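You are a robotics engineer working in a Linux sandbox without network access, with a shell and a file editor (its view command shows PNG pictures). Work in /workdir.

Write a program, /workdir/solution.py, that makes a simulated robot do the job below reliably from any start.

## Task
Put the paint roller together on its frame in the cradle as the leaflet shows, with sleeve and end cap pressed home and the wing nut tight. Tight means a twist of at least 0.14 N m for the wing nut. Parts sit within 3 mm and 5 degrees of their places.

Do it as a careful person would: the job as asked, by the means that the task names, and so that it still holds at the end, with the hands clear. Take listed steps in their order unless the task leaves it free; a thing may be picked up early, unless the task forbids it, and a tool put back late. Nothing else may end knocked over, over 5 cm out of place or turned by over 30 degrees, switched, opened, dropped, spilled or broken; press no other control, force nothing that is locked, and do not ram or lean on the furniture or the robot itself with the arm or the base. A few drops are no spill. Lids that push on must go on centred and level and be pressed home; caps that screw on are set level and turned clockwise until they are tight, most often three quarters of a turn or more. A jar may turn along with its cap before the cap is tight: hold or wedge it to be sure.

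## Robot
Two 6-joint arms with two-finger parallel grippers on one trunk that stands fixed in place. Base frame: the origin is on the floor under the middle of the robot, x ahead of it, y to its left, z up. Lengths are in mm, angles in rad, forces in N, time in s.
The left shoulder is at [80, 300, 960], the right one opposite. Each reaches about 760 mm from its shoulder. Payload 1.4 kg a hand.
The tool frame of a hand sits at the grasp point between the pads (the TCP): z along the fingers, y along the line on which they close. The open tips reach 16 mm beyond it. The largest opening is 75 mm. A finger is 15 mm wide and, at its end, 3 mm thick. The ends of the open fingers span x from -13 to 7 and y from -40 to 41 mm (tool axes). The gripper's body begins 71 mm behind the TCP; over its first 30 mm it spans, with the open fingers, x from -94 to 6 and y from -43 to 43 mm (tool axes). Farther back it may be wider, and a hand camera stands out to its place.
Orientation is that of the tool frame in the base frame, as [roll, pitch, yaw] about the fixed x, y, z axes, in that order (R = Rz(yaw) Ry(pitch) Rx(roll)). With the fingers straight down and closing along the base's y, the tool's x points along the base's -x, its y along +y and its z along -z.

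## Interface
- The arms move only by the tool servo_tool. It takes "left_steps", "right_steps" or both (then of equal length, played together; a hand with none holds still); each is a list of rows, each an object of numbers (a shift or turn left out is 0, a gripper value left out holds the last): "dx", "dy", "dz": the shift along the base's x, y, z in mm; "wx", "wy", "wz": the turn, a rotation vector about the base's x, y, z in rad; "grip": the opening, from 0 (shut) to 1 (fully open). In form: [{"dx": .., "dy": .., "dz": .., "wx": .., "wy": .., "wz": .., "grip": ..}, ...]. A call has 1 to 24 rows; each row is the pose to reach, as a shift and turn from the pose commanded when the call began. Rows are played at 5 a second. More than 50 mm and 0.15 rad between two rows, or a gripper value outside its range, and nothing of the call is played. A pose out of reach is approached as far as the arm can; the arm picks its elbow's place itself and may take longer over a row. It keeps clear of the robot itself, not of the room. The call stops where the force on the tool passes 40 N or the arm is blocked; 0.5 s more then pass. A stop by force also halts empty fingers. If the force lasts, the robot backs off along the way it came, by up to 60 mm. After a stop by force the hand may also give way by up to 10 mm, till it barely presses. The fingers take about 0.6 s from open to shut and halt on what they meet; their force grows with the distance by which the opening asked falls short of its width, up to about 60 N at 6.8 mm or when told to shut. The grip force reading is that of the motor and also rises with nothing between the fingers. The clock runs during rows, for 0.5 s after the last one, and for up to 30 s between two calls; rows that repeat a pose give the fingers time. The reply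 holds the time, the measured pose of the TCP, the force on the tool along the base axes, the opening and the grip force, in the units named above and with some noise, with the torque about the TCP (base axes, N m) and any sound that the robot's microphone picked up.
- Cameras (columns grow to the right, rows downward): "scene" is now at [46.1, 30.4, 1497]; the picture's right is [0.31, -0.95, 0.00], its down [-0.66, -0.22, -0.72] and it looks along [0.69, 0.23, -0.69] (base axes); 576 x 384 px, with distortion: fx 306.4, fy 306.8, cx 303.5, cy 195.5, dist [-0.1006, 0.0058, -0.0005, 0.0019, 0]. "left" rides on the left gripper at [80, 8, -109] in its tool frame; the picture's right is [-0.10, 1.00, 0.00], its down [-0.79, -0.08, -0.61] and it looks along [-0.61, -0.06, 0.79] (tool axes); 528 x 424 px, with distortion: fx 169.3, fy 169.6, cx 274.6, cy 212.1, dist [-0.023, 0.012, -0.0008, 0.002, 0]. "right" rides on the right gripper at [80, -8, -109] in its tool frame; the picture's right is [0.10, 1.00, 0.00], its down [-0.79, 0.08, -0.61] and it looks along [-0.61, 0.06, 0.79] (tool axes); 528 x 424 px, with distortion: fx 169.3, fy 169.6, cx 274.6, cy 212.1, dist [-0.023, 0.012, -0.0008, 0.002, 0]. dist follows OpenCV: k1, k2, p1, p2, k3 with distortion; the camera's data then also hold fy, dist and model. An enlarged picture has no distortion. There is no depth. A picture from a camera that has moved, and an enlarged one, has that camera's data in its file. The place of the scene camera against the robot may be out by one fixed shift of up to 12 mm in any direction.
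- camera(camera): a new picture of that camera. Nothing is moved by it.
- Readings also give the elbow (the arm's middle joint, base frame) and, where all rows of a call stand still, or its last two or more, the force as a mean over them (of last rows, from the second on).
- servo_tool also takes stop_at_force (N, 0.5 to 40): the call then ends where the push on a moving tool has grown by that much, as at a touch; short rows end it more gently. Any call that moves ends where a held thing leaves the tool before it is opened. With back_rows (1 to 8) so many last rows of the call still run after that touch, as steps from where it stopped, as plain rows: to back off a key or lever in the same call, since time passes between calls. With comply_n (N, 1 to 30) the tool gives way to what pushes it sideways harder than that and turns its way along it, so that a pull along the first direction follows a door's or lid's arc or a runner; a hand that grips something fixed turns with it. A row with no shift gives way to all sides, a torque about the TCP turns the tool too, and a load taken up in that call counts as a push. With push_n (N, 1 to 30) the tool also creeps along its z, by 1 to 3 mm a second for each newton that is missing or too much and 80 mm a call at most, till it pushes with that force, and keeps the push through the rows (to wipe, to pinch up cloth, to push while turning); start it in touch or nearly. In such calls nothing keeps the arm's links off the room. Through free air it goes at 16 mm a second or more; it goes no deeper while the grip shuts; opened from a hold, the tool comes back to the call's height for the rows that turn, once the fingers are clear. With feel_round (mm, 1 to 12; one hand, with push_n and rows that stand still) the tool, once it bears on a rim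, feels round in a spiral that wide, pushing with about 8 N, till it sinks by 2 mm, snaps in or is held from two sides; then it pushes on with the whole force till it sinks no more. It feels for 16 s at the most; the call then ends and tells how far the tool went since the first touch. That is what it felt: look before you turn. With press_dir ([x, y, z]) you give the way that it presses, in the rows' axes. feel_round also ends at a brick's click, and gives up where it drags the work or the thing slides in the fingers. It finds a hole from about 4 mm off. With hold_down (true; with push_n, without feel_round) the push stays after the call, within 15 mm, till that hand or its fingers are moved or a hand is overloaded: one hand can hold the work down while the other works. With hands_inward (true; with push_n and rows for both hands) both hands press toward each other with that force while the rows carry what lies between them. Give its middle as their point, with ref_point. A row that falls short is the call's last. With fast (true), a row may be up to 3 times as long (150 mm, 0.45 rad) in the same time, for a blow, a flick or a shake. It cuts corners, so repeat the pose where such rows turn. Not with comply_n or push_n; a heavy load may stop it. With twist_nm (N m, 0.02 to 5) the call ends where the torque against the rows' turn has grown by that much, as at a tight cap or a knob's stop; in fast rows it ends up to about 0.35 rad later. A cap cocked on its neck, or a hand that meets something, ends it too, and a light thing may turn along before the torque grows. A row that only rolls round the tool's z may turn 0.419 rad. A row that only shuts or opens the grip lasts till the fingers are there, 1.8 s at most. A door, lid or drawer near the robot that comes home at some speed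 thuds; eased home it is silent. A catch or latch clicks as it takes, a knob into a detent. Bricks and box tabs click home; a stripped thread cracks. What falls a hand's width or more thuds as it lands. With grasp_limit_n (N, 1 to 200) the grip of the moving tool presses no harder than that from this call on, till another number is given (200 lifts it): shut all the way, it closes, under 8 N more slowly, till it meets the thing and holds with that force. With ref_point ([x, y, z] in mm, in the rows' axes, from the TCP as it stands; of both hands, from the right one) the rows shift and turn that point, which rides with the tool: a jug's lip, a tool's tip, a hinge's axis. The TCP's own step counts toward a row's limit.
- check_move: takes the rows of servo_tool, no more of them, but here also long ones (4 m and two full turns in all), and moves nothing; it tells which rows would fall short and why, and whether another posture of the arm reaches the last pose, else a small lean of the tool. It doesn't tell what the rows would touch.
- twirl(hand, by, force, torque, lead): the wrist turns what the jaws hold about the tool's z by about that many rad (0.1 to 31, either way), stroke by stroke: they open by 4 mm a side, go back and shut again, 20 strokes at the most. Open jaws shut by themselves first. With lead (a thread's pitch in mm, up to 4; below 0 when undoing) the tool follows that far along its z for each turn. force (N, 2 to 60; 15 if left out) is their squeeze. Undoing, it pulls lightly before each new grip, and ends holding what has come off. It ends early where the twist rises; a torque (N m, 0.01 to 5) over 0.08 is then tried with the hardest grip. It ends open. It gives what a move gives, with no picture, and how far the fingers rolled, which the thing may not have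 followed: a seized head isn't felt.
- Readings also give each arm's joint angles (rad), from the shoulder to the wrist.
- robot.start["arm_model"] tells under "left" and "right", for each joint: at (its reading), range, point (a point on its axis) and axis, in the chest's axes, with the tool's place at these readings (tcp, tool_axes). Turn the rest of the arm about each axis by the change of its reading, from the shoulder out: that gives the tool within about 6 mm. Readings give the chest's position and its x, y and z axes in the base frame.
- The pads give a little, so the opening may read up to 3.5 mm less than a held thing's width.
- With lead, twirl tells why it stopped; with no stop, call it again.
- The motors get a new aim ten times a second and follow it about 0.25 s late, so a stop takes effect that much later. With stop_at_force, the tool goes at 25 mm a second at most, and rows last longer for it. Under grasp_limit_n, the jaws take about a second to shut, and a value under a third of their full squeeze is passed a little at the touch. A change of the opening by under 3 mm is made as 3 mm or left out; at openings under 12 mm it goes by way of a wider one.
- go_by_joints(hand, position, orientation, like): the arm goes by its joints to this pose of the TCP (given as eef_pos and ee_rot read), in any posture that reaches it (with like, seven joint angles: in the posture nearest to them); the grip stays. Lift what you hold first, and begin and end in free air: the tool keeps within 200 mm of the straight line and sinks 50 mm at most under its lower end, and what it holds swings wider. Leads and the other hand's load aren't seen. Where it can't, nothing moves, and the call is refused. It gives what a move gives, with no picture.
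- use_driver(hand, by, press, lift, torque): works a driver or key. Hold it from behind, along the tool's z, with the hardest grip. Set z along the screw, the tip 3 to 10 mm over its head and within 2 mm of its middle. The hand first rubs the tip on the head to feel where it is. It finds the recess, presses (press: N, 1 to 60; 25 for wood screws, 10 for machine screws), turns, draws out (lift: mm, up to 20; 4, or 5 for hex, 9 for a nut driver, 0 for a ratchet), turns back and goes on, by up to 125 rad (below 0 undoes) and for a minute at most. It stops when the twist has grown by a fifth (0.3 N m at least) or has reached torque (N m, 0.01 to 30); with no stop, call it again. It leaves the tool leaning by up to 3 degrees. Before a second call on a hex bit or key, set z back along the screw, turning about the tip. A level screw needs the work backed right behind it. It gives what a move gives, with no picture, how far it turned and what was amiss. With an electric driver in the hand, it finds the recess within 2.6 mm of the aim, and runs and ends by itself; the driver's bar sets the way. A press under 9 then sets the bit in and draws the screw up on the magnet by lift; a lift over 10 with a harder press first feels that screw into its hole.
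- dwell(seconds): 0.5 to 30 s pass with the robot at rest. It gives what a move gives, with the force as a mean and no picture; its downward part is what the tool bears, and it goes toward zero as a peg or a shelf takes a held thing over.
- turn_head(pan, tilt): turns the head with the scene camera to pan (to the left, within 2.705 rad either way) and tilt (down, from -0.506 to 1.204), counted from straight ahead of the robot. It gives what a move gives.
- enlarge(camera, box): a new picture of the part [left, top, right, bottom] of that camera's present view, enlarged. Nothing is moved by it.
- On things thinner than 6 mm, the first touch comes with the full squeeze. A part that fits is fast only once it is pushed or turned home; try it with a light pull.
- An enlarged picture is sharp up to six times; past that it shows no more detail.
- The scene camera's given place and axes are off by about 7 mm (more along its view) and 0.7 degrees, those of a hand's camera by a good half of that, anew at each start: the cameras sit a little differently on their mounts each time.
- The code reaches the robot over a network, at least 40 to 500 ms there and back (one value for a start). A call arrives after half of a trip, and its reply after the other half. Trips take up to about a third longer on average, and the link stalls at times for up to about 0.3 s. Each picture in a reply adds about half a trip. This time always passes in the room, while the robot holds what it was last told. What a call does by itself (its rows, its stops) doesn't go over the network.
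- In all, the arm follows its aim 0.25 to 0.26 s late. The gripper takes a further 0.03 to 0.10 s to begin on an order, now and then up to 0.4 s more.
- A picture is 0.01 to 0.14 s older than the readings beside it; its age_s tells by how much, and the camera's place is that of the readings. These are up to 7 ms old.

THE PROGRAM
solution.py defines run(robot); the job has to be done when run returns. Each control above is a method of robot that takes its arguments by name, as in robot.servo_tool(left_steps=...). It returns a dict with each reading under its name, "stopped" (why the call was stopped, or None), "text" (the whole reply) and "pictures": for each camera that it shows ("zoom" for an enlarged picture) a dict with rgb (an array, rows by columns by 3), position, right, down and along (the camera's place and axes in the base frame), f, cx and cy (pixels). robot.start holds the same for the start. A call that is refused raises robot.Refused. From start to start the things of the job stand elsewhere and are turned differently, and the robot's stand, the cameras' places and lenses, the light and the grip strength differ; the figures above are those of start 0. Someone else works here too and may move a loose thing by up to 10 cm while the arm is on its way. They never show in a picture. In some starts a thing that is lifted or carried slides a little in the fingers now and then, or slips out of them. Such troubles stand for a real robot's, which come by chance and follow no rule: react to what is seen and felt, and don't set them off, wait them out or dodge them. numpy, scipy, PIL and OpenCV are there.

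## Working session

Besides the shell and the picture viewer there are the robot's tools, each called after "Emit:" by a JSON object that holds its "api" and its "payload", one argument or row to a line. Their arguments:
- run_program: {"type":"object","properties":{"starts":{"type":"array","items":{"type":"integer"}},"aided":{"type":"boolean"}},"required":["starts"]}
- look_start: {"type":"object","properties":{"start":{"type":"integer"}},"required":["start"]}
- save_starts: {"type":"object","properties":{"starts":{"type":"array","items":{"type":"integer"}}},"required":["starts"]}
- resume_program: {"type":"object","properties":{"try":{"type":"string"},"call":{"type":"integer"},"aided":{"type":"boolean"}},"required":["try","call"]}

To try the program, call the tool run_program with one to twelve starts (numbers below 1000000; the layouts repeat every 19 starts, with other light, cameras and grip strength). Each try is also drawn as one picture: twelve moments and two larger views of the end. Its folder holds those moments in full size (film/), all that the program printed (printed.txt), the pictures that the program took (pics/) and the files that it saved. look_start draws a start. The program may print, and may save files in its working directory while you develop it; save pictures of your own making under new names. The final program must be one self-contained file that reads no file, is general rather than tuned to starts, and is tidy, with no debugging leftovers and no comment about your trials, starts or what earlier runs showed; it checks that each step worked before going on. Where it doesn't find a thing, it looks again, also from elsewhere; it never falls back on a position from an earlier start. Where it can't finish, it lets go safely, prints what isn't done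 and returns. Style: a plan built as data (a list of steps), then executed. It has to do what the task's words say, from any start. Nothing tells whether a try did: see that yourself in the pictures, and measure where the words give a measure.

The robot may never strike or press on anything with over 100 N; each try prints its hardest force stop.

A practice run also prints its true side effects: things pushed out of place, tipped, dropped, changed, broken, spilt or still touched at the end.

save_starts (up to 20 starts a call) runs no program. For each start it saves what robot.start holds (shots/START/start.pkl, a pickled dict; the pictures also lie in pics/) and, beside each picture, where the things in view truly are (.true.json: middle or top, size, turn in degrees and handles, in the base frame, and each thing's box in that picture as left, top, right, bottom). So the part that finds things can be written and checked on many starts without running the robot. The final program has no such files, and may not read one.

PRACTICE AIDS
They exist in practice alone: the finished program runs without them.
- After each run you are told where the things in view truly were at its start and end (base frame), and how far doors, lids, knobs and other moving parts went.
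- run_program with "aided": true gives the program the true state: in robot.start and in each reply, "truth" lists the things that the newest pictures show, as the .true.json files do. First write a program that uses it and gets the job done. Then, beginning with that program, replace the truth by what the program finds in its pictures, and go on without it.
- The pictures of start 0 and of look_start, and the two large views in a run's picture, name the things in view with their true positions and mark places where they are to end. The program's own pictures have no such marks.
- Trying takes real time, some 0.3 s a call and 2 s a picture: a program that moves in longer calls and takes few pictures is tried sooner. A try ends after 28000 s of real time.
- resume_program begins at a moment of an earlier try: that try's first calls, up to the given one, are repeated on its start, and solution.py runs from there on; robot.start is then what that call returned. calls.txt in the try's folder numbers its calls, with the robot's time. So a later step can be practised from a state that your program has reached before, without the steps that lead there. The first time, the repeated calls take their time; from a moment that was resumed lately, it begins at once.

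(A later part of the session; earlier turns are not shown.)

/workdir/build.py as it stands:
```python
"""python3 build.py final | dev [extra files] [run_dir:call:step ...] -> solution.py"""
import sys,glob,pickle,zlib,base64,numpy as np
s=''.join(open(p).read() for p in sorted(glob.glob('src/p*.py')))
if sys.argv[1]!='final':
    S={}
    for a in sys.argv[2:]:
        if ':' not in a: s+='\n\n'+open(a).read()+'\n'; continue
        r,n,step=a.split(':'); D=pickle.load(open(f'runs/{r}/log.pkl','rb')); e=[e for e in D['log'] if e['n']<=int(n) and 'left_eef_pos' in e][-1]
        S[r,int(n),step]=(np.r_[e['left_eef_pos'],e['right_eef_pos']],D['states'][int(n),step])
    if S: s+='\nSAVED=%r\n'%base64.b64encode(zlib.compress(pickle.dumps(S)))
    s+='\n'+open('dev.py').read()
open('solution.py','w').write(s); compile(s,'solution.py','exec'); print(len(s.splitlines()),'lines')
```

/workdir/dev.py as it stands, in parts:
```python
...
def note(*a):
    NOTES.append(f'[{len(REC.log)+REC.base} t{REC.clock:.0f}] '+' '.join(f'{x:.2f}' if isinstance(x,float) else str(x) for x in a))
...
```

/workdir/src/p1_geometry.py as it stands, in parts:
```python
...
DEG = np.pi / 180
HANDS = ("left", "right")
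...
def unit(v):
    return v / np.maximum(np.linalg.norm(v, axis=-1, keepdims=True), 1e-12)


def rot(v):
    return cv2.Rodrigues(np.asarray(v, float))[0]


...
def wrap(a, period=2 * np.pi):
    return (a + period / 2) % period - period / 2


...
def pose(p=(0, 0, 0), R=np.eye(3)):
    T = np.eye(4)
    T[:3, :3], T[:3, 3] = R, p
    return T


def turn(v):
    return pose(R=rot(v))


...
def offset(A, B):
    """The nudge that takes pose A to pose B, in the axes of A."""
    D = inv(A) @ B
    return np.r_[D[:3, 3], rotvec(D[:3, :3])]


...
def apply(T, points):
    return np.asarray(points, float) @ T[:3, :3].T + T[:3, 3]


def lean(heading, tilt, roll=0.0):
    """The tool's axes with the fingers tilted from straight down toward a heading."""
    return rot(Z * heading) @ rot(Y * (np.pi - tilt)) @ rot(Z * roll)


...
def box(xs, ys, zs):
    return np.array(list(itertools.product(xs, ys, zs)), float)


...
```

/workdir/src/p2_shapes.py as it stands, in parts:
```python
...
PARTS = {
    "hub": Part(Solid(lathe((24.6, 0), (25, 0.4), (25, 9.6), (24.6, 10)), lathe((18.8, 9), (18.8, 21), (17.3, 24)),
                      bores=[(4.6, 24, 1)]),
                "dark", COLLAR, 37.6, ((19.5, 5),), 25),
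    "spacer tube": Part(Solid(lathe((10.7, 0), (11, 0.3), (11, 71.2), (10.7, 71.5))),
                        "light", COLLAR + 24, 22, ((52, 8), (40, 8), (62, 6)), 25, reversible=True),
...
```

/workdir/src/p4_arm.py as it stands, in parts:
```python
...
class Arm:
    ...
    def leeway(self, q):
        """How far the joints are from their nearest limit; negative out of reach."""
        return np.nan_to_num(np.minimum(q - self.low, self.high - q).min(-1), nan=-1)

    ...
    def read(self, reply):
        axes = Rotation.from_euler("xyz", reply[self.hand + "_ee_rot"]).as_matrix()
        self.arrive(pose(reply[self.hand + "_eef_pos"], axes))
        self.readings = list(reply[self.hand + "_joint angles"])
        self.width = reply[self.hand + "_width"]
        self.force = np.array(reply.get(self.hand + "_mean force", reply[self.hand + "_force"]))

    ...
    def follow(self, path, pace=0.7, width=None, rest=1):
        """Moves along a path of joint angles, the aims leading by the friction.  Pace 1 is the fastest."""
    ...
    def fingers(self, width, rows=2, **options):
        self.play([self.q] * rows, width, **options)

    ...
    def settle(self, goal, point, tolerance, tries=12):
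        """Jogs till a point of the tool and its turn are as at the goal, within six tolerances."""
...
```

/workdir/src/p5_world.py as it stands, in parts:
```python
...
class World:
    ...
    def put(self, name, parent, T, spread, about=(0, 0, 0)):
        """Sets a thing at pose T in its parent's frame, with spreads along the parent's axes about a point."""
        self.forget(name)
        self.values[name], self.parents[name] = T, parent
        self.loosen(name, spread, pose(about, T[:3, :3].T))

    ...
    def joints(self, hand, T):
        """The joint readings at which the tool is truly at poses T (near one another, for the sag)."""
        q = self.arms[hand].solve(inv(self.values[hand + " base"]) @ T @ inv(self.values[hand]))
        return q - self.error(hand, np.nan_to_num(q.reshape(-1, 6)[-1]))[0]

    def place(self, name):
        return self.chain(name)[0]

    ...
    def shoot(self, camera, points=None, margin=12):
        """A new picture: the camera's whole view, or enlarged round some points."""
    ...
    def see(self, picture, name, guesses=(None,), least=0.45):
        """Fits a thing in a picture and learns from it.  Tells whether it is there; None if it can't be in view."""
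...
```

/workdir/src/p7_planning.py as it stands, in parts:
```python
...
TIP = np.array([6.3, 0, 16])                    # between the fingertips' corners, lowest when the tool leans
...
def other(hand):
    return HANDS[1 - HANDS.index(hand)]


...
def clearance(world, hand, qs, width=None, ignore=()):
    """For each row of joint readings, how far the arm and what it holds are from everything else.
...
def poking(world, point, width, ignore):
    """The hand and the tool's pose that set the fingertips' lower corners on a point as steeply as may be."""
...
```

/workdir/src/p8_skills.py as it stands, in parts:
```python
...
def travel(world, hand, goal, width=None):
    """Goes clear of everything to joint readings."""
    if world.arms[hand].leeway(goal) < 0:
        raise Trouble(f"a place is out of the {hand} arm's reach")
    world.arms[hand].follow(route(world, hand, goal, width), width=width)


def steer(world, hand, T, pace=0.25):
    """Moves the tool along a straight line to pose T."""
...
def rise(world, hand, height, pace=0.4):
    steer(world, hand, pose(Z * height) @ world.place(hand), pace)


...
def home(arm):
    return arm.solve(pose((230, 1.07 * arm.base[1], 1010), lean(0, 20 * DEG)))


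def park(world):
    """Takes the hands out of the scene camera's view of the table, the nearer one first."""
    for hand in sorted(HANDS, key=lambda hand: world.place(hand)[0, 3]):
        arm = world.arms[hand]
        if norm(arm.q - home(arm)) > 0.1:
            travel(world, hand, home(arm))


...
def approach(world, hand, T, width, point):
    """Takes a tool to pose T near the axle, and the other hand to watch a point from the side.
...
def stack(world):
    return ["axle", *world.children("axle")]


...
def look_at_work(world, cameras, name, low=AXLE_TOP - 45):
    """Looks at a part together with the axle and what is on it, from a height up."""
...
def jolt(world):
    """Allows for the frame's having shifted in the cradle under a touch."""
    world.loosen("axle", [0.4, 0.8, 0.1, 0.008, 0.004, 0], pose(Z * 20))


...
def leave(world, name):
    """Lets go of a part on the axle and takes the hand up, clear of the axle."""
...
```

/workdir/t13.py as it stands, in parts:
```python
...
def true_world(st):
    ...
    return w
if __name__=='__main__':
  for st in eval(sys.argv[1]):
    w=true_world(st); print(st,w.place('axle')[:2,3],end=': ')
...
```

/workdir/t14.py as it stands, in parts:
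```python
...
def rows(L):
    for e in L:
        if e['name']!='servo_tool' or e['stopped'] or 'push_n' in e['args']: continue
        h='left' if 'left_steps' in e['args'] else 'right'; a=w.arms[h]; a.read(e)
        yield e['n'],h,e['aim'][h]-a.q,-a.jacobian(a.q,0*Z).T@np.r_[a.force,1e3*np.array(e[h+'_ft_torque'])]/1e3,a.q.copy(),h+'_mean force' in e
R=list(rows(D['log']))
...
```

View /workdir/v/m1.png

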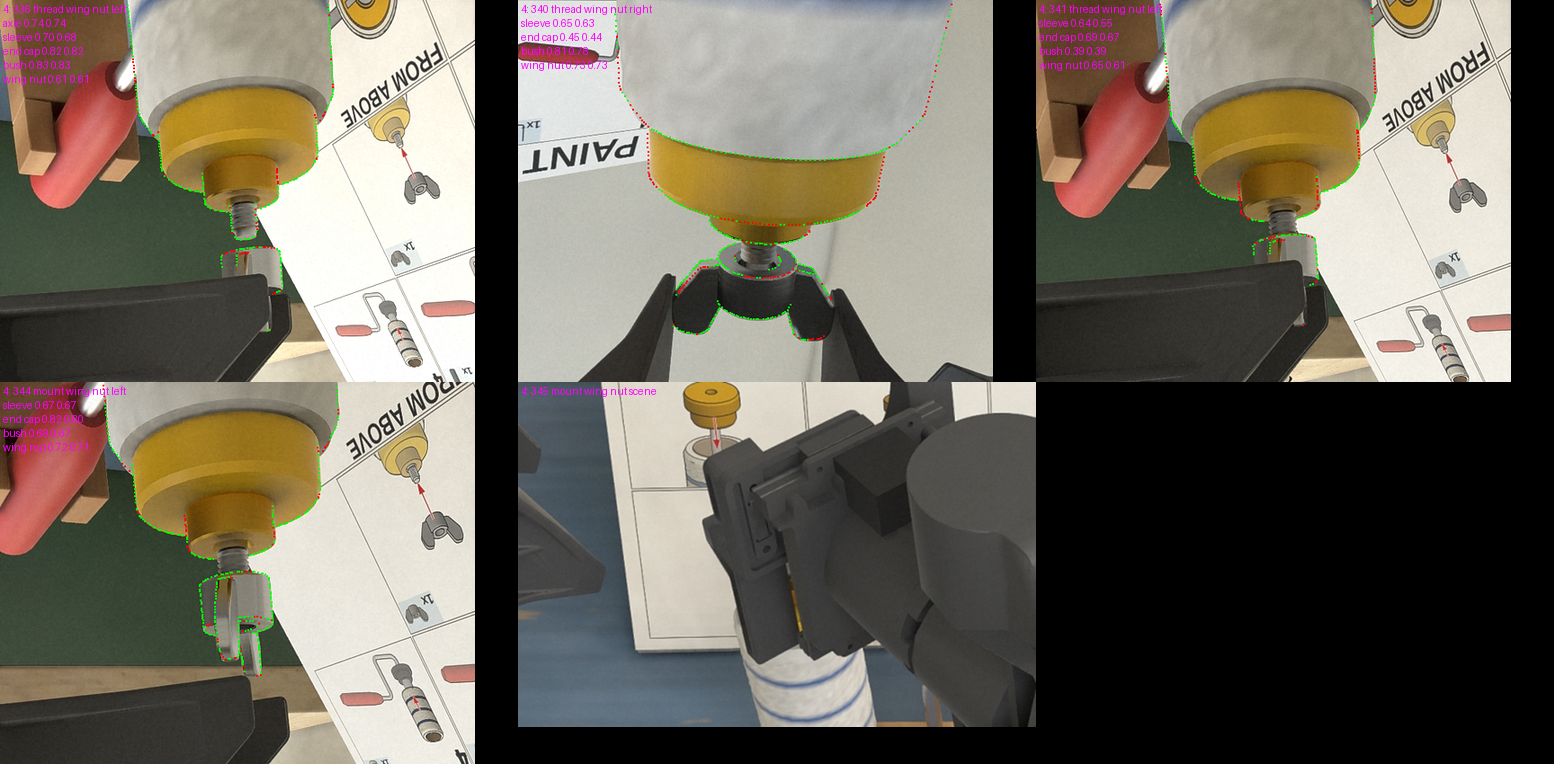

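```bash
cd /workdir; cat > x4.py <<'E'
def nut_fit(world, cameras):
    name='wing nut'; h=world.values[name][2,3]; seen=False
    for camera in cameras:
        picture = world.shoot(camera, apply(world.place("axle"), box((-24,24),(-24,24),(160,216))))
        for thing in stack(world):
            if thing != name: world.see(picture, thing)
        g=[("axle", pose(Z*h, rot(Z*a)), [.5,.5,1.5,.02,.02,.15]) for a in np.arange(0,np.pi,np.pi/12)]
        seen = world.see(picture, name, [None] if seen else g, .5) or seen
    T=world.values[name]
    note('   nut',seen,T[:3,3],'lean',T[:2,2]/DEG,'yaw',float(np.arctan2(T[1,1],T[0,1])/DEG%180))
def resumed(world,name):
    hand=world.parents[name]; arm=world.arms[hand]; cameras=[hand,other(hand)]
    if world.place('axle')[1,3]>100:
        c=world.place('axle')[:3,3]; T=world.place(hand)
        for a0 in (0,25):
            path=world.joints(hand,np.array([pose(c-2*Z)@turn(-Z*a*DEG)@pose(-c)@T for a in np.linspace(a0,a0+25,6)]))
            note('leeway',arm.leeway(path)); arm.follow(path,.4)
            jolt(world); look_at_work(world,cameras,name); note(arm.force, arm.q-path[-1])
    leave(world,name)
    nut_fit(world,cameras[1:])
    top=apply(world.place(name),Z*9)
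    hand,T=poking(world,top+8*Z,0,[name]); arm=world.arms[hand]
    yaw=np.arctan2(world.place(name)[1,1],world.place(name)[0,1])
    def goal(a,h=0,r=15.5):
        c=apply(world.place('axle'),Z*(world.values[name][2,3]+10+h))
        return pose(c+r*np.array([np.cos(a),np.sin(a),0])-1.3*unit(T[:3,2]*[1,1,0]),T[:3,:3])@pose(-TIP)
    a=yaw+np.pi/2
    cameras=approach(world,hand,goal(a,45),0,top)
    note(hand,cameras,arm.q)
    nut_fit(world,cameras[::-1])
    steer(world,hand,goal(a,18)); nut_fit(world,cameras[::-1])
    arm.settle(world.joints(hand,goal(a,15)),TIP,[2,2,3,.05,.05,.1])
    steer(world,hand,goal(a,0))
    for k in range(20):
        arm.follow(world.joints(hand,np.array([goal(b) for b in np.linspace(a,a-np.pi/2,7)[1:]])),.14)
        a-=np.pi/2
        note(k,'a',float(a/DEG%360),'err',apply(world.place(hand),TIP)-apply(goal(a),TIP),'q',1000*(arm.q-world.joints(hand,goal(a))),'F',arm.force,len(REC.log[-1]['args'][hand+'_steps']))
        nut_fit(world,cameras[1:])
E
python3 build.py dev x4.py 017_start4:341:leave 018_start8:461:leave
```

```text
1676 lines
```

Emit:
{"api": "resume_program", "payload": {
  "try": "017_start4",
  "call": 341
}}

```text
start 4: the program ran to its end; ended at 627 s after 61 calls; force stops 0; side effects: pr nut is still touched; picture: runs/019_start4/film.png
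truly, at the start (base frame, mm): roller hub middle [407.0, 146.0, 752.0], turned 66.0 degrees; spacer tube middle [540.0, 285.0, 776.0], turned -116.0 degrees; brass bush middle [415.0, -44.0, 744.0], turned -29.0 degrees; roller sleeve middle [401.0, 276.0, 768.0], turned -174.0 degrees; roller end cap middle [388.0, -121.0, 753.0], turned 49.0 degrees; wing nut middle [460.0, -130.0, 749.0], turned -175.0 degrees; roller frame middle [560.0, 43.0, 846.0], turned -90.0 degrees; paint stirring stick middle [448.0, -540.0, 912.0], turned -93.0 degrees; desk fan speed dial middle [687.0, -442.0, 957.0], turned to 0.0 degrees (shut 0.0, open 120.0); top left paint counter drawer middle [576.0, -560.0, 779.0], slid to 0.0 (shut 0.0, open 475.0); desk fan middle [753.0, -418.0, 1109.0], turned -70.0 degrees; paint roller leaflet middle [772.0, 64.0, 873.0], turned -89.0 degrees
truly, at the end (base frame, mm): roller hub middle [560.0, 145.0, 805.0], turned 67.0 degrees; brass bush middle [558.0, 144.0, 920.0], turned -4.0 degrees; roller sleeve middle [559.0, 145.0, 853.0], turned 167.0 degrees; roller end cap middle [558.0, 144.0, 902.0], turned 80.0 degrees; wing nut middle [558.0, 144.0, 943.0], turned -30.0 degrees; roller frame middle [559.0, 43.0, 846.0], turned -90.0 degrees; paint roller leaflet middle [772.0, 64.0, 873.0], turned -89.0 degrees
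truly, parts that move: desk fan speed dial turns from 0 (shut) to 120 (open) degrees: 0 at the start, 0 to 0 on the way, 0 at the end; top left paint counter drawer slides from 0 (shut) to 475 (open) mm: 0 at the start, 0 to 0 on the way, 0 at the end
calls 61 pics 30 clock 626.7 real 190
```

Emit:
{"api": "resume_program", "payload": {
  "try": "018_start8",
  "call": 461
}}

```text
start 8: the program ran to its end; ended at 651 s after 54 calls; force stops 0; side effects: pr nut is still touched; picture: runs/020_start8/film.png
truly, at the start (base frame, mm): roller hub middle [463.0, -86.0, 752.0], turned -180.0 degrees; spacer tube middle [491.0, 81.0, 776.0], turned 86.0 degrees; brass bush middle [384.0, -93.0, 744.0], turned -90.0 degrees; roller sleeve middle [534.0, 196.0, 768.0], turned 146.0 degrees; roller end cap middle [586.0, 91.0, 753.0], turned 119.0 degrees; wing nut middle [393.0, -30.0, 749.0], turned -129.0 degrees; roller frame middle [560.0, -107.0, 846.0], turned -90.0 degrees; desk fan speed dial middle [687.0, -592.0, 957.0], turned to 0.0 degrees (shut 0.0, open 120.0)
truly, at the end (base frame, mm): roller hub middle [559.0, -5.0, 805.0], turned 179.0 degrees; brass bush middle [558.0, -5.0, 920.0], turned -88.0 degrees; roller sleeve middle [559.0, -5.0, 853.0], turned 150.0 degrees; roller end cap middle [558.0, -5.0, 902.0], turned 128.0 degrees; wing nut middle [558.0, -5.0, 943.0], turned 118.0 degrees; roller frame middle [559.0, -107.0, 846.0], turned -90.0 degrees; paint roller leaflet middle [768.0, 36.0, 873.0], turned -80.0 degrees
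truly, parts that move: desk fan speed dial turns from 0 (shut) to 120 (open) degrees: 0 at the start, 0 to 0 on the way, 0 at the end
calls 54 pics 26 clock 651.0 real 161
```

```bash
cd /workdir; cat runs/019_start4/notes.txt runs/020_start8/notes.txt | grep -v unseen | cut -c1-200
```

```text
[341 t0] leeway [0.72 0.73 0.74 0.76 0.78 0.82]
[344 t529]    at [  0.28   0.29 192.55] lean [0.89 0.16] w 38.90
[344 t529] [-2.  -2.6  1.2] [-0.   -0.01 -0.    0.02 -0.02  0.01]
[344 t529] leeway [0.81 0.81 0.7  0.59 0.49 0.39]
[347 t533]    at [  0.65  -0.23 192.63] lean [ 0.22 -0.5 ] w 38.90
[347 t533] [-2.8 -4.5  0.1] [-0.01 -0.01  0.01  0.   -0.02 -0.  ]
[347 t533] > leave (wing nut)
[350 t538]    nut True [  0.44   0.22 192.82] lean [0.63 0.28] yaw 80.52
[355 t555] left ['left', 'right'] [-0.3   0.64  0.68  1.31  0.01 -0.01]
[357 t555]    nut True [  0.18  -0.04 192.56] lean [-1.16 -0.48] yaw 80.90
[360 t559]    nut True [  0.19   0.05 192.52] lean [-1.28 -0.52] yaw 80.72
[363 t565] 0 a 81.14 err [-9.74  0.81 -2.73] q [ -0.35 -14.78  26.82  15.45   8.14  -0.79] F [-5.7  0.2 -1. ] 7
[364 t565]    nut True [  0.81  -0.26 192.3 ] lean [ 0.02 -0.2 ] yaw 79.31
[365 t568] 1 a 351.14 err [-10.25  14.11  -2.24] q [ 10.25 -17.33  26.27  34.13 -27.91   4.89] F [-6.6  2.7 -1.2] 8
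[366 t568]    nut True [  0.75  -0.44 192.35] lean [0.81 1.16] yaw 29.90
[367 t572] 2 a 261.14 err [ 6.78 21.95 -1.65] q [ 23.5    4.81  -0.91  -0.68 -55.01  13.73] F [5.1 2.4 2.7] 10
[368 t572]    nut True [ -1.25   0.63 192.04] lean [-0.03  1.  ] yaw 12.14
[369 t576] 3 a 171.14 err [15.    6.54 -0.54] q [  8.98  15.93 -10.06 -43.53 -30.58   7.16] F [ 6.6 -0.2  1.1] 10
[370 t576]    nut False [ -1.25   0.63 192.04] lean [-0.03  1.  ] yaw 12.14
[371 t579] 4 a 81.14 err [-3.48  0.3   1.68] q [  0.1  -16.32  20.3   -3.47   4.11   1.83] F [-5.1  1.7 -1.7] 9
[372 t579]    nut True [ -0.55   0.22 192.8 ] lean [0.2 1. ] yaw 11.62
[373 t582] 5 a 351.14 err [-0.47  9.3   2.62] q [ 11.01 -12.67  11.17   3.44 -14.12   6.77] F [-4.3  4.7 -2. ] 7
[374 t582]    nut True [ -0.35  -0.   192.45] lean [-0.34 -1.47] yaw 12.74
[375 t585] 6 a 261.14 err [15.24 14.34  1.87] q [ 20.71   3.96   0.39 -43.58 -37.77   9.32] F [6.4 0.9 2. ] 8
[376 t585]    nut True [ -1.9    0.83 192.61] lean [-1.32  1.03] yaw 173.79
[377 t588] 7 a 171.14 err [11.28  0.76  1.18] q [  3.97   2.74   5.21 -48.87  -9.41   3.76] F [ 4.1 -1.1  1.5] 10
[378 t588]    nut True [ -1.99   0.76 192.69] lean [-1.92  0.41] yaw 155.96
[379 t592] 8 a 81.14 err [-1.25  0.46  1.3 ] q [ -0.03 -12.52  17.27  -9.55  -0.73  -0.05] F [-4.1  1.6 -1.4] 9
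[380 t592]    nut True [ -0.11   0.16 192.19] lean [-1.72 -0.54] yaw 155.96
[381 t595] 9 a 351.14 err [-1.36  2.61  2.28] q [  3.63 -10.47   9.23   1.16  -0.7    0.76] F [-5.   1.2 -2.8] 7
[382 t595]    nut True [  0.     0.11 192.11] lean [-1.9 -1. ] yaw 156.80
[383 t598] 10 a 261.14 err [13.56 13.63 -0.39] q [ 18.96   7.24   0.59 -38.21 -35.72  11.97] F [6.5 1.1 2.6] 7
[384 t598]    nut True [ -1.58   0.16 192.51] lean [-0.45  0.74] yaw 169.38
[385 t601] 11 a 171.14 err [11.2   0.19  1.2 ] q [  3.84   5.38   0.14 -44.5   -6.88   2.81] F [ 4.8 -2.3  2.7] 10
[386 t601]    nut True [ -1.83   0.57 191.77] lean [-1.27  0.07] yaw 152.75
[387 t604] 12 a 81.14 err [-2.35  0.63  1.75] q [  2.36 -18.99  26.48 -13.11   7.09   1.18] F [-5.3  1.3 -0.8] 8
[388 t604]    nut True [ -0.03   0.09 191.88] lean [-1.31 -1.37] yaw 152.46
[389 t607] 13 a 351.14 err [-1.84  1.43  2.7 ] q [  2.28 -14.11  14.54  -2.52   2.23   0.57] F [-5.   1.8 -1.8] 7
[390 t607]    nut True [ -0.07   0.07 191.76] lean [-0.66 -0.78] yaw 153.30
[391 t610] 14 a 261.14 err [13.39 13.2   0.4 ] q [ 17.94   4.79   2.29 -39.35 -37.27   7.87] F [5.7 1.1 2. ] 7
[392 t610]    nut True [ -1.68   0.32 192.18] lean [-0.8   0.72] yaw 159.36
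[393 t614] 15 a 171.14 err [11.6  -0.9  -0.17] q [  3.8    6.08   5.14 -52.24  -1.79   2.94] F [ 5.8 -1.8  1.8] 10
[394 t614]    nut True [ -1.82   0.45 191.81] lean [-1.71 -0.63] yaw 150.72
[395 t617] 16 a 81.14 err [-2.    0.75  1.12] q [  2.01 -12.62  17.1   -6.18   4.91   1.12] F [-5.4 -0.1 -1.6] 9
[396 t617]    nut True [  0.09   0.03 191.56] lean [-0.99 -1.39] yaw 150.37
[397 t620] 17 a 351.14 err [-1.66  1.11  1.63] q [  2.36 -13.47  17.71  -6.36   3.63  -0.47] F [-4.4  1.8 -2.6] 7
[398 t620]    nut True [  0.29   0.07 191.96] lean [0.36 0.78] yaw 159.24
[399 t623] 18 a 261.14 err [12.39 12.49 -2.01] q [ 16.53   7.74   4.71 -38.75 -36.06   7.76] F [7.1 0.7 2.3] 7
[400 t623]    nut True [ -1.45   0.19 192.04] lean [-0.86  0.75] yaw 156.42
[401 t627] 19 a 171.14 err [12.96  0.29  0.03] q [  3.87   5.12   7.8  -58.85  -9.42   5.03] F [ 4.3 -1.   0.6] 10
[402 t627]    nut True [ -1.82   0.42 191.61] lean [-1.6  -1.25] yaw 147.57
[461 t0] > leave (wing nut)
[464 t578]    nut True [ -0.14  -0.06 192.79] lean [0.12 0.65] yaw 118.59
[468 t590] left ['left', 'right'] [-0.57  0.74  0.63  1.04 -0.02 -0.03]
[470 t590]    nut True [  0.29  -0.24 192.84] lean [-0.38  0.01] yaw 120.34
[473 t593]    nut True [  0.61   0.02 192.78] lean [-1.25 -0.51] yaw 120.67
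[476 t598] 0 a 118.49 err [-6.69 -5.94 -8.98] q [-8.05  9.01  9.59  1.65 19.76 -4.43] F [-3.7  0.8 -1.7] 7
[477 t598]    nut True [  0.83  -0.55 192.87] lean [ 1.06 -0.43] yaw 119.75
[478 t601] 1 a 28.49 err [-20.23   0.83  -2.58] q [ -9.67 -17.97   6.61  76.7   16.9   -7.78] F [-7.9  4.   0.9] 9
[479 t601]    nut True [  0.94  -0.64 192.41] lean [ 0.06 -0.96] yaw 121.93
[480 t604] 2 a 298.49 err [-16.54  18.43  -1.46] q [  7.6  -27.37  10.35  99.7  -12.42   6.3 ] F [-2.3  2.9  2.8] 10
[481 t604]    nut True [  0.94  -0.62 192.18] lean [ 0.03 -1.1 ] yaw 122.12
[482 t607] 3 a 208.49 err [ 3.56 12.45 -1.66] q [ 12.59   1.33  -4.42  20.09 -25.08   9.61] F [3.  0.4 2.7] 11
[483 t607]    nut True [  0.73  -0.5  192.38] lean [-0.33 -0.88] yaw 122.14
[484 t610] 4 a 118.49 err [-1.91 -4.01 -3.07] q [-5.22  6.5  -0.89 -1.21  6.7  -3.07] F [-0.6 -0.4  0.5] 8
[485 t610]    nut True [  0.74  -0.28 192.72] lean [-0.3  -0.85] yaw 122.23
[486 t613] 5 a 28.49 err [-16.72  -1.15   1.19] q [ -6.2  -25.21  16.97  49.71  28.21  -7.17] F [-8.1  4.4  0.4] 8
[487 t613]    nut True [  1.14  -0.73 192.37] lean [ 0.07 -0.26] yaw 119.54
[488 t616] 6 a 298.49 err [2.37 5.63 2.49] q [  6.31  -4.89  -0.66   5.37 -11.49   2.05] F [ 3.2 -0.6  1.1] 9
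[489 t616]    nut True [  0.18  -0.03 192.73] lean [-0.4  -0.79] yaw 117.78
[490 t618] 7 a 208.49 err [ 9.73  4.27 -0.88] q [ 11.76  12.72  -8.22 -20.72  -8.71   3.89] F [ 4.7 -1.8  2. ] 8
[491 t618]    nut True [ -1.39   0.27 192.66] lean [-1.36 -0.41] yaw 118.27
[492 t621] 8 a 118.49 err [ 2.35 -7.41  1.82] q [ -4.67   3.21   1.51 -28.33  12.64  -3.96] F [-2.1  0.2  0.1] 8
[493 t621]    nut True [  0.65  -0.43 192.3 ] lean [-0.55 -1.17] yaw 118.51
[494 t624] 9 a 28.49 err [-10.48  -4.78   2.43] q [ -8.7  -18.99  15.84  17.66  20.9   -5.08] F [-5.3  2.1 -0.5] 8
[495 t624]    nut True [  1.29  -1.13 192.6 ] lean [ 0.62 -1.24] yaw 116.25
[496 t627] 10 a 298.49 err [1.37 6.14 2.2 ] q [  5.93 -14.55  18.76  -6.44 -11.75   4.25] F [ 3.4 -0.7  1.1] 8
[497 t627]    nut True [ -0.03   0.02 192.59] lean [ 0.32 -0.17] yaw 116.47
[498 t629] 11 a 208.49 err [9.24 4.12 0.18] q [  9.52  10.08  -7.36 -19.84 -13.55   5.41] F [ 4.5 -2.9  1.4] 8
[499 t629]    nut True [ -1.08   0.5  192.69] lean [-0.93  0.4 ] yaw 118.21
[500 t632] 12 a 118.49 err [ 2.82 -8.31  1.68] q [ -5.4    7.41  -4.98 -26.03  13.52  -2.86] F [-1.1 -0.4  0.5] 8
[501 t632]    nut True [  0.42  -0.34 192.6 ] lean [1.55 0.27] yaw 117.94
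[502 t635] 13 a 28.49 err [-9.09 -3.01  1.82] q [ -8.61 -17.58  15.66  16.39   9.01  -4.92] F [-4.5  1.9 -0.7] 8
[503 t635]    nut True [  0.35  -0.19 192.59] lean [-0.61  0.01] yaw 117.84
[504 t638] 14 a 298.49 err [1.86 5.36 3.65] q [  6.7  -11.95   9.59  -1.95  -7.34   2.64] F [ 0.2  1.6 -0.4] 8
[505 t638]    nut True [  0.13  -0.02 192.27] lean [-0.43 -0.33] yaw 117.11
[506 t640] 15 a 208.49 err [ 9.68  4.4  -0.03] q [ 10.01   7.06   0.95 -29.08 -14.82   4.36] F [ 4.3 -2.7  1.5] 8
[507 t640]    nut True [ -0.91   0.36 192.21] lean [-1.1   0.26] yaw 117.64
[508 t643] 16 a 118.49 err [ 1.81 -7.52  2.14] q [ -5.09   3.19  -0.89 -23.92  13.22  -4.12] F [-2.7  0.2  0. ] 8
[509 t643]    nut True [  0.44  -0.25 192.75] lean [-0.07 -0.2 ] yaw 117.88
[510 t646] 17 a 28.49 err [-9.26 -3.36  1.86] q [ -8.04 -14.72   9.42  21.83  13.16  -4.36] F [-4.5  1.4 -1.6] 8
[511 t646]    nut True [  0.36  -0.2  192.73] lean [0.12 0.2 ] yaw 117.35
[512 t648] 18 a 298.49 err [2.67 5.07 4.02] q [ 6.67 -7.97  1.61  1.1  -8.73  1.2 ] F [ 3.2 -0.6  0.5] 8
[513 t648]    nut True [  0.11  -0.13 192.85] lean [-0.65 -1.57] yaw 116.89
[514 t651] 19 a 208.49 err [ 9.74  4.53 -0.8 ] q [ 10.22  12.33  -7.88 -20.52 -15.12   3.66] F [ 4.9 -1.8  0.7] 8
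[515 t651]    nut True [ -1.23   0.56 192.49] lean [-1.17  0.35] yaw 117.78
```

```bash
cd /workdir; python3 show.py 'runs/020_start8' '472-493' v/m1.png 4 0.75 ; python3 show.py 'runs/019_start4' '359-380' v/m2.png 4 0.75
```

```text
(no output)
```

View /workdir/v/m1.png

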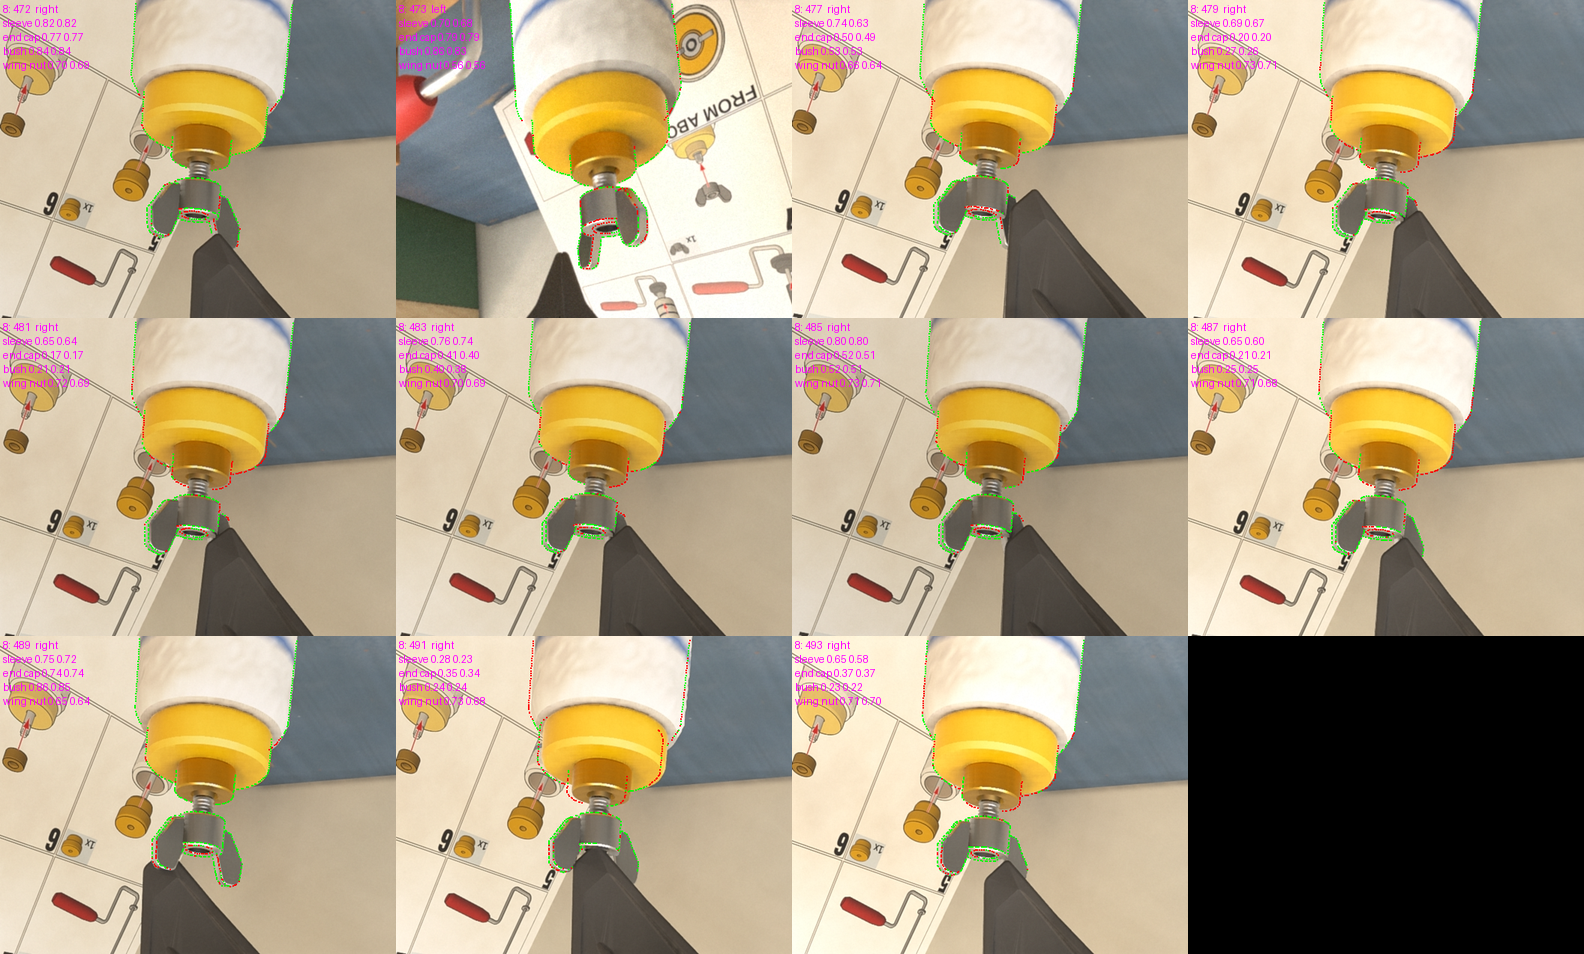

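View /workdir/v/m2.png

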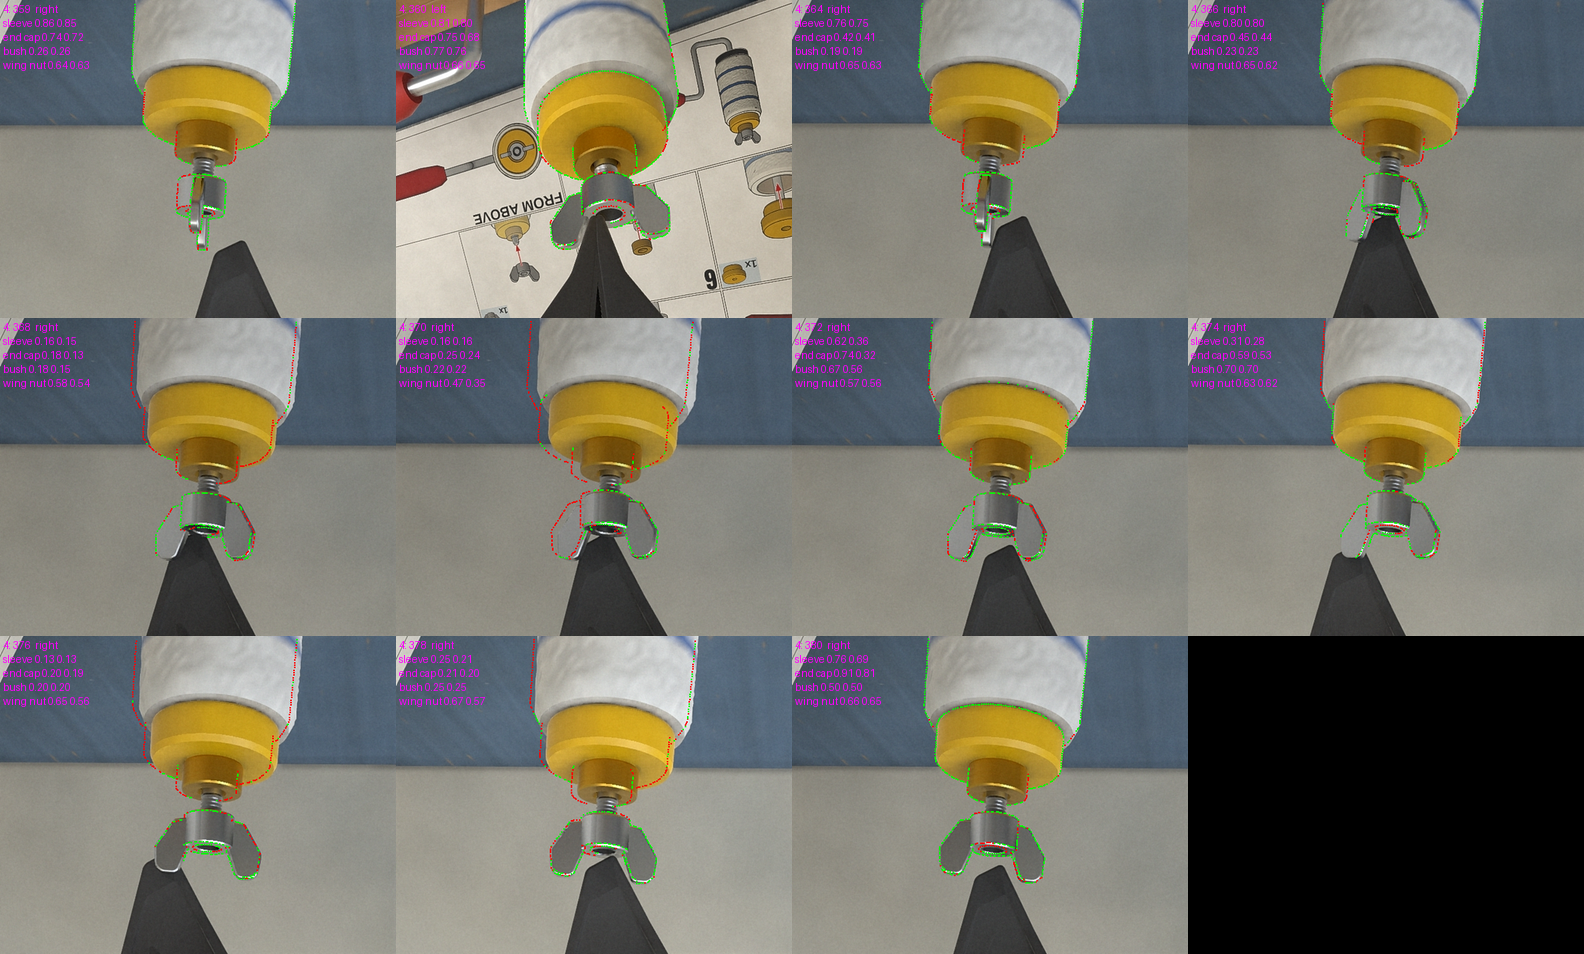

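```bash
cd /workdir; cat t13.py lib.py; cat > t15.py <<'E'
from lib import *
exec(open('t13.py').read().split('\nfor st')[0].split('\nif __name__')[0])
for st in (0,1,2,4,5,6,7,9,12,13):
    w=true_world(st)
    for n in PARTS: w.put(n,'axle',pose(Z*PARTS[n].seat),[0]*6)
    print(st,w.place('axle')[:2,3].round())
    for hand in HANDS:
        out=[]
        for tilt in (40,50,60,70,80,90,100):
            hs=np.arange(-130,131,5)
            T=np.array([w.place('axle')@pose(Z*198,lean(h*DEG,tilt*DEG))@pose(-Z*4) for h in hs])
            q=w.joints(hand,T); ok=w.arms[hand].leeway(q)>.1
            ok[ok]=clearance(w,hand,q[ok],62,[*PARTS,'axle',*HANDS])>15
            out.append(f'{tilt}:{hs[ok].min()}..{hs[ok].max()}({5*ok.sum()-5})' if ok.any() else f'{tilt}:-')
        print('  ',hand,*out)
E
python3 t15.py
```

```text
exec(open('lib.py').read())
LEAF={0:(86,81),1:(73,56),3:(110,13),4:(107,-71),5:(141,23),6:(114,31),7:(146,-95),8:(120,25),10:(155,22),12:(143,-34),13:(154,56),14:(154,-59)}
def true_world(st):
    w=World(Still(start_of(st))); tr=truth_of(st); c=np.array(tr['roller frame']['centre'])+[0,100,0]; c[2]=740
    w.put('cradle',None,pose(c),np.zeros(6)); w.put('axle','cradle',np.eye(4),np.zeros(6)); w.table=c[:2]+[[-247,-410],[375,492]]
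    w.put('leaflet',None,pose(c+[*LEAF.get(st,(140,0)),0]),np.zeros(6))
    for n,p in PARTS.items():
        t=tr[TN[n]]; T=p.rests()[1 if t['tilt']>45 else 0][0]; T=turn(Z*(t['yaw']-90)*DEG)@T; mid=apply(T,Z*p.height/2)
        w.put(n,None,pose(np.r_[(t['centre']-mid)[:2],740])@T,np.zeros(6))
    for h,y in (('left',1),('right',-1)): w.arms[h].q=w.arms[h].solve(pose((230,y*320,1010),lean(0,20*DEG)))
    return w
if __name__=='__main__':
  for st in eval(sys.argv[1]):
    w=true_world(st); print(st,w.place('axle')[:2,3],end=': ')
    for n,p in PARTS.items():
        t0=time.time()
        try:
            g,P,S=choose(w,n); m=mounting(w,n,g,p.width+14); T=P@g.tool
            print(f"{n[:4]} {g.hand[0]} {g.station:.0f} b{g.tilt/DEG:.0f} m{reaches(w,n,w.place(n))[g][0]:.2f}",f"+{m[0]:.2f} drop{m[2]-p.seat:.0f}" if S is None else f'STAGE {angle(S[:3,2],Z)/DEG:.0f}',f'{time.time()-t0:.0f}s',end=' | ',flush=True)
        except Trouble as e: print(n,'FAIL',end=' | ')
        w.put(n,'axle',pose(Z*p.seat),np.zeros(6))
    print()
import glob as _g
for _p in sorted(_g.glob('/workdir/src/p*.py')): exec(compile(open(_p).read(),_p,'exec'))
import pickle,sys,json,time
from PIL import Image, ImageDraw
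from show import sheet
np.set_printoptions(precision=2,suppress=True,linewidth=170)
def start_of(st): return pickle.load(open(f'/workdir/shots/{st%19}/start.pkl','rb'))
def truth_of(st):
    t=json.load(open(f'/workdir/shots/{st%19}/pics/000_scene.true.json')); t=t if isinstance(t,list) else t['things']
    return {x['name']:x for x in t}
class Still:
    def __init__(s,start): s.start=start
from show import load
TN={'hub':'roller hub','spacer tube':'spacer tube','sleeve':'roller sleeve','end cap':'roller end cap','bush':'brass bush','wing nut':'wing nut'}
def drawfit(fit,txt=''):
    o=fit.outline; im=Image.fromarray(o.picture.rgb); d=ImageDraw.Draw(im)
    if len(o):
        g,s=o.edges(2)
        for (u,v),gg,ss in zip(o.pixels,g,s): d.rectangle([u-.4,v-.4,u+.4,v+.4],fill=(0,255,0) if abs(gg)<1 and ss>.4 else (255,0,0))
    d.text((3,15),f'{fit.name} {fit.support:.2f} m {fit.merit:.2f} {txt}',fill=(255,0,255)); return im
def picof(e):
    cam=e['args']['camera']; return Picture(cam,e['pictures']['zoom' if e['name']=='enlarge' else cam])
0 [660.  93.]
   left 40:- 50:-50..10(60) 60:-65..25(90) 70:-75..35(110) 80:-80..40(120) 90:-85..45(130) 100:-80..40(120)
   right 40:- 50:- 60:- 70:10..55(45) 80:0..60(60) 90:-5..60(65) 100:-5..60(65)
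1 [610.  93.]
   left 40:-55..15(70) 50:-70..30(100) 60:-80..35(115) 70:-85..40(125) 80:-85..45(130) 90:-85..40(125) 100:-70..30(100)
   right 40:- 50:- 60:10..60(50) 70:-5..65(70) 80:-15..60(75) 90:-20..60(80) 100:-15..60(75)
2 [560.  -7.]
   left 40:-65..5(70) 50:-80..20(100) 60:-90..25(115) 70:-95..30(125) 80:-100..35(135) 90:-95..30(125) 100:-80..20(100)
   right 40:-10..70(80) 50:-25..85(110) 60:-30..90(120) 70:-35..65(100) 80:-35..60(95) 90:-30..60(90) 100:-15..60(75)
4 [560. 143.]
   left 40:-85..50(135) 50:-85..50(135) 60:-90..55(145) 70:-90..55(145) 80:-90..55(145) 90:-80..45(125) 100:-
   right 40:- 50:- 60:10..75(65) 70:0..65(65) 80:-10..60(70) 90:-15..60(75) 100:-15..60(75)
5 [610. -57.]
   left 40:- 50:-45..-20(25) 60:-70..5(75) 70:-80..15(95) 80:-90..25(115) 90:-95..30(125) 100:-90..25(115)
   right 40:0..50(50) 50:-20..70(90) 60:-30..80(110) 70:-35..65(100) 80:-40..60(100) 90:-40..60(100) 100:-30..60(90)
6 [560.  43.]
   left 40:-75..20(95) 50:-85..30(115) 60:-90..35(125) 70:-95..40(135) 80:-95..40(135) 90:-90..35(125) 100:-
   right 40:15..55(40) 50:-10..80(90) 60:-20..90(110) 70:-25..65(90) 80:-30..60(90) 90:-30..60(90) 100:-20..60(80)
7 [610.  43.]
   left 40:-45..-5(40) 50:-70..20(90) 60:-80..30(110) 70:-85..35(120) 80:-90..40(130) 90:-90..40(130) 100:-80..30(110)
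   right 40:- 50:10..50(40) 60:-10..70(80) 70:-20..65(85) 80:-25..60(85) 90:-35..60(95) 100:-25..60(85)
9 [610. 143.]
   left 40:-60..30(90) 50:-70..40(110) 60:-75..45(120) 70:-80..50(130) 80:-85..50(135) 90:-80..45(125) 100:-55..25(35)
   right 40:- 50:- 60:- 70:10..65(55) 80:0..60(60) 90:-5..60(65) 100:-5..60(65)
12 [510.  93.]
   left 40:-100..50(150) 50:-100..50(150) 60:-100..50(150) 70:-100..50(150) 80:-95..45(140) 90:-85..35(120) 100:-
   right 40:15..70(55) 50:-5..90(95) 60:-15..95(110) 70:-20..65(85) 80:-25..60(85) 90:-20..60(80) 100:-10..60(70)
13 [510. -57.]
   left 40:-80..5(85) 50:-95..15(110) 60:-100..25(125) 70:-105..25(130) 80:-105..30(135) 90:-100..25(125) 100:-80..5(45)
   right 40:-40..100(140) 50:-45..100(145) 60:-45..100(145) 70:-45..65(110) 80:-40..60(100) 90:-30..60(90) 100:-
```

```bash
cd /workdir; cat > x5.py <<'E'
NUT="wing nut"
def spanner(world, heading, tilt, lift=0):
    return world.place("axle") @ pose(Z * (world.values[NUT][2, 3] + 11 + lift), lean(heading, tilt)) @ pose(-4 * Z)
def swivel(world):
    headings, found = np.arange(-130, 131, 5) * DEG, []
    for hand, tilt in itertools.product(HANDS, np.array([60, 70, 80, 90]) * DEG):
        qs = world.joints(hand, np.array([spanner(world, heading, tilt) for heading in headings]))
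        free = world.arms[hand].leeway(qs) > 0.1
        if free.any():
            free[free] = clearance(world, hand, qs[free], 62, (*stack(world), *HANDS)) > 15
        for run in np.split(headings[free], np.flatnonzero(np.diff(np.flatnonzero(free)) > 1) + 1):
            if len(run):
                found.append((np.ptp(run) - 0.3 * tilt, hand, tilt, run[0], run[-1]))
    return max(found)[1:]
def yaw_of(T): return np.arctan2(T[1,0],T[0,0])
def nut_fit(world, cameras):
    name=NUT; h=world.values[name][2,3]; seen=False; jolt(world)
    for camera in cameras:
        picture = world.shoot(camera, apply(world.place("axle"), box((-24,24),(-24,24),(160,216))))
        for thing in stack(world):
            if thing != name: world.see(picture, thing)
        g=[("axle", pose(Z*h, rot(Z*a)), [.4,.4,1,.015,.015,.15]) for a in np.arange(0,np.pi,np.pi/12)]
        seen = world.see(picture, name, [None] if seen else g, .5) or seen
    T=world.values[name]
    note('   nut',seen,T[:3,3],'lean',T[:2,2]/DEG,'yaw',float(yaw_of(T)/DEG%180))
def resumed(world,name):
    hand=world.parents[name]
    leave(world,name)
    nut_fit(world,[other(hand)])
    hand,tilt,low,high=swivel(world); arm=world.arms[hand]; note(hand,tilt/DEG,low/DEG,high/DEG)
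    first=(low+high)/2+np.pi/4
    def start():
        return high-(high-yaw_of(world.values[NUT]))%(np.pi/2)
    def arc(a,b,pace):
        path=world.joints(hand,np.array([spanner(world,h,tilt) for h in np.linspace(a,b,10)[1:]])); arm.follow(path,pace)
        e=offset(spanner(world,b,tilt),world.place(hand)); note('   arc',a/DEG,b/DEG,'err',e*[1,1,1,57,57,57],'w',arm.width,'F',arm.force,REC.log[-1][hand+'_ft_torque'])
    h=start()
    travel(world,other(hand),home(world.arms[other(hand)]))
    travel(world,hand,world.joints(hand,spanner(world,h,tilt,45)),62)
    nut_fit(world,[hand]); h=start()
    steer(world,hand,spanner(world,h,tilt))
    nut_fit(world,[hand]); total=0; stuck=0; squeezes=[10,10,10,10,15,15,25,25,40,40,60,60]
    for k in range(45):
        y0=yaw_of(world.values[NUT])
        arm.settle(world.joints(hand,spanner(world,h,tilt)),4*Z,[4,3,4,.1,.1,.15])
        arm.fingers(0,rows=1,grasp_limit_n=squeezes[stuck]); note(k,'shut',arm.width,'F',squeezes[stuck],REC.log[-1][hand+'_finger_force'])
        end=h-(h-(first-np.pi/2)+np.pi/4)%(np.pi/2)-np.pi/4+np.pi/4*0 if 0 else first-np.pi/2
        if stuck: end=max(low,h-35*DEG)
        arc(h,end,.6)
        arm.fingers(62,rows=1)
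        nut_fit(world,[hand])
        turned=wrap(y0-yaw_of(world.values[NUT])-(h-end)/2,np.pi)+(h-end)/2; total+=turned
        note('   turned',turned/DEG,'of',(h-end)/DEG,'total',total/DEG)
        if stuck or (turned<(h-end)-30*DEG and world.values[NUT][2,3]<185.5): stuck+=1
        if stuck>=len(squeezes): break
        h=start()
        if h<end+25*DEG and h+np.pi/2<high+10*DEG: h+=np.pi/2
        arc(end,h,.8)
    rise(world,hand,50); park(world)
E
python3 build.py dev x5.py 017_start4:341:leave 018_start8:461:leave
```

```text
1697 lines
```

Emit:
{"api": "resume_program", "payload": {
  "try": "017_start4",
  "call": 341
}}

```text
start 4: the program ran to its end; ended at 1105 s after 244 calls; force stops 0; side effects: none; picture: runs/021_start4/film.png
truly, at the start (base frame, mm): roller hub middle [407.0, 146.0, 752.0], turned 66.0 degrees; spacer tube middle [540.0, 285.0, 776.0], turned -116.0 degrees; brass bush middle [415.0, -44.0, 744.0], turned -29.0 degrees; roller sleeve middle [401.0, 276.0, 768.0], turned -174.0 degrees; roller end cap middle [388.0, -121.0, 753.0], turned 49.0 degrees; wing nut middle [460.0, -130.0, 749.0], turned -175.0 degrees; roller frame middle [560.0, 43.0, 846.0], turned -90.0 degrees; paint stirring stick middle [448.0, -540.0, 912.0], turned -93.0 degrees; desk fan speed dial middle [687.0, -442.0, 957.0], turned to 0.0 degrees (shut 0.0, open 120.0); top left paint counter drawer middle [576.0, -560.0, 779.0], slid to 0.0 (shut 0.0, open 475.0); desk fan middle [753.0, -418.0, 1109.0], turned -70.0 degrees; paint roller leaflet middle [772.0, 64.0, 873.0], turned -89.0 degrees
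truly, at the end (base frame, mm): roller hub middle [560.0, 145.0, 805.0], turned 48.0 degrees; brass bush middle [559.0, 145.0, 920.0], turned 10.0 degrees; roller sleeve middle [560.0, 145.0, 853.0], turned 148.0 degrees; roller end cap middle [559.0, 145.0, 902.0], turned 57.0 degrees; wing nut middle [560.0, 145.0, 936.0], turned 168.0 degrees; paint stirring stick middle [448.0, -540.0, 912.0], turned -93.0 degrees
truly, parts that move: desk fan speed dial turns from 0 (shut) to 120 (open) degrees: 0 at the start, 0 to 0 on the way, 0 at the end; top left paint counter drawer slides from 0 (shut) to 475 (open) mm: 0 at the start, 0 to 0 on the way, 0 at the end
calls 244 pics 44 clock 1104.7 real 704
```

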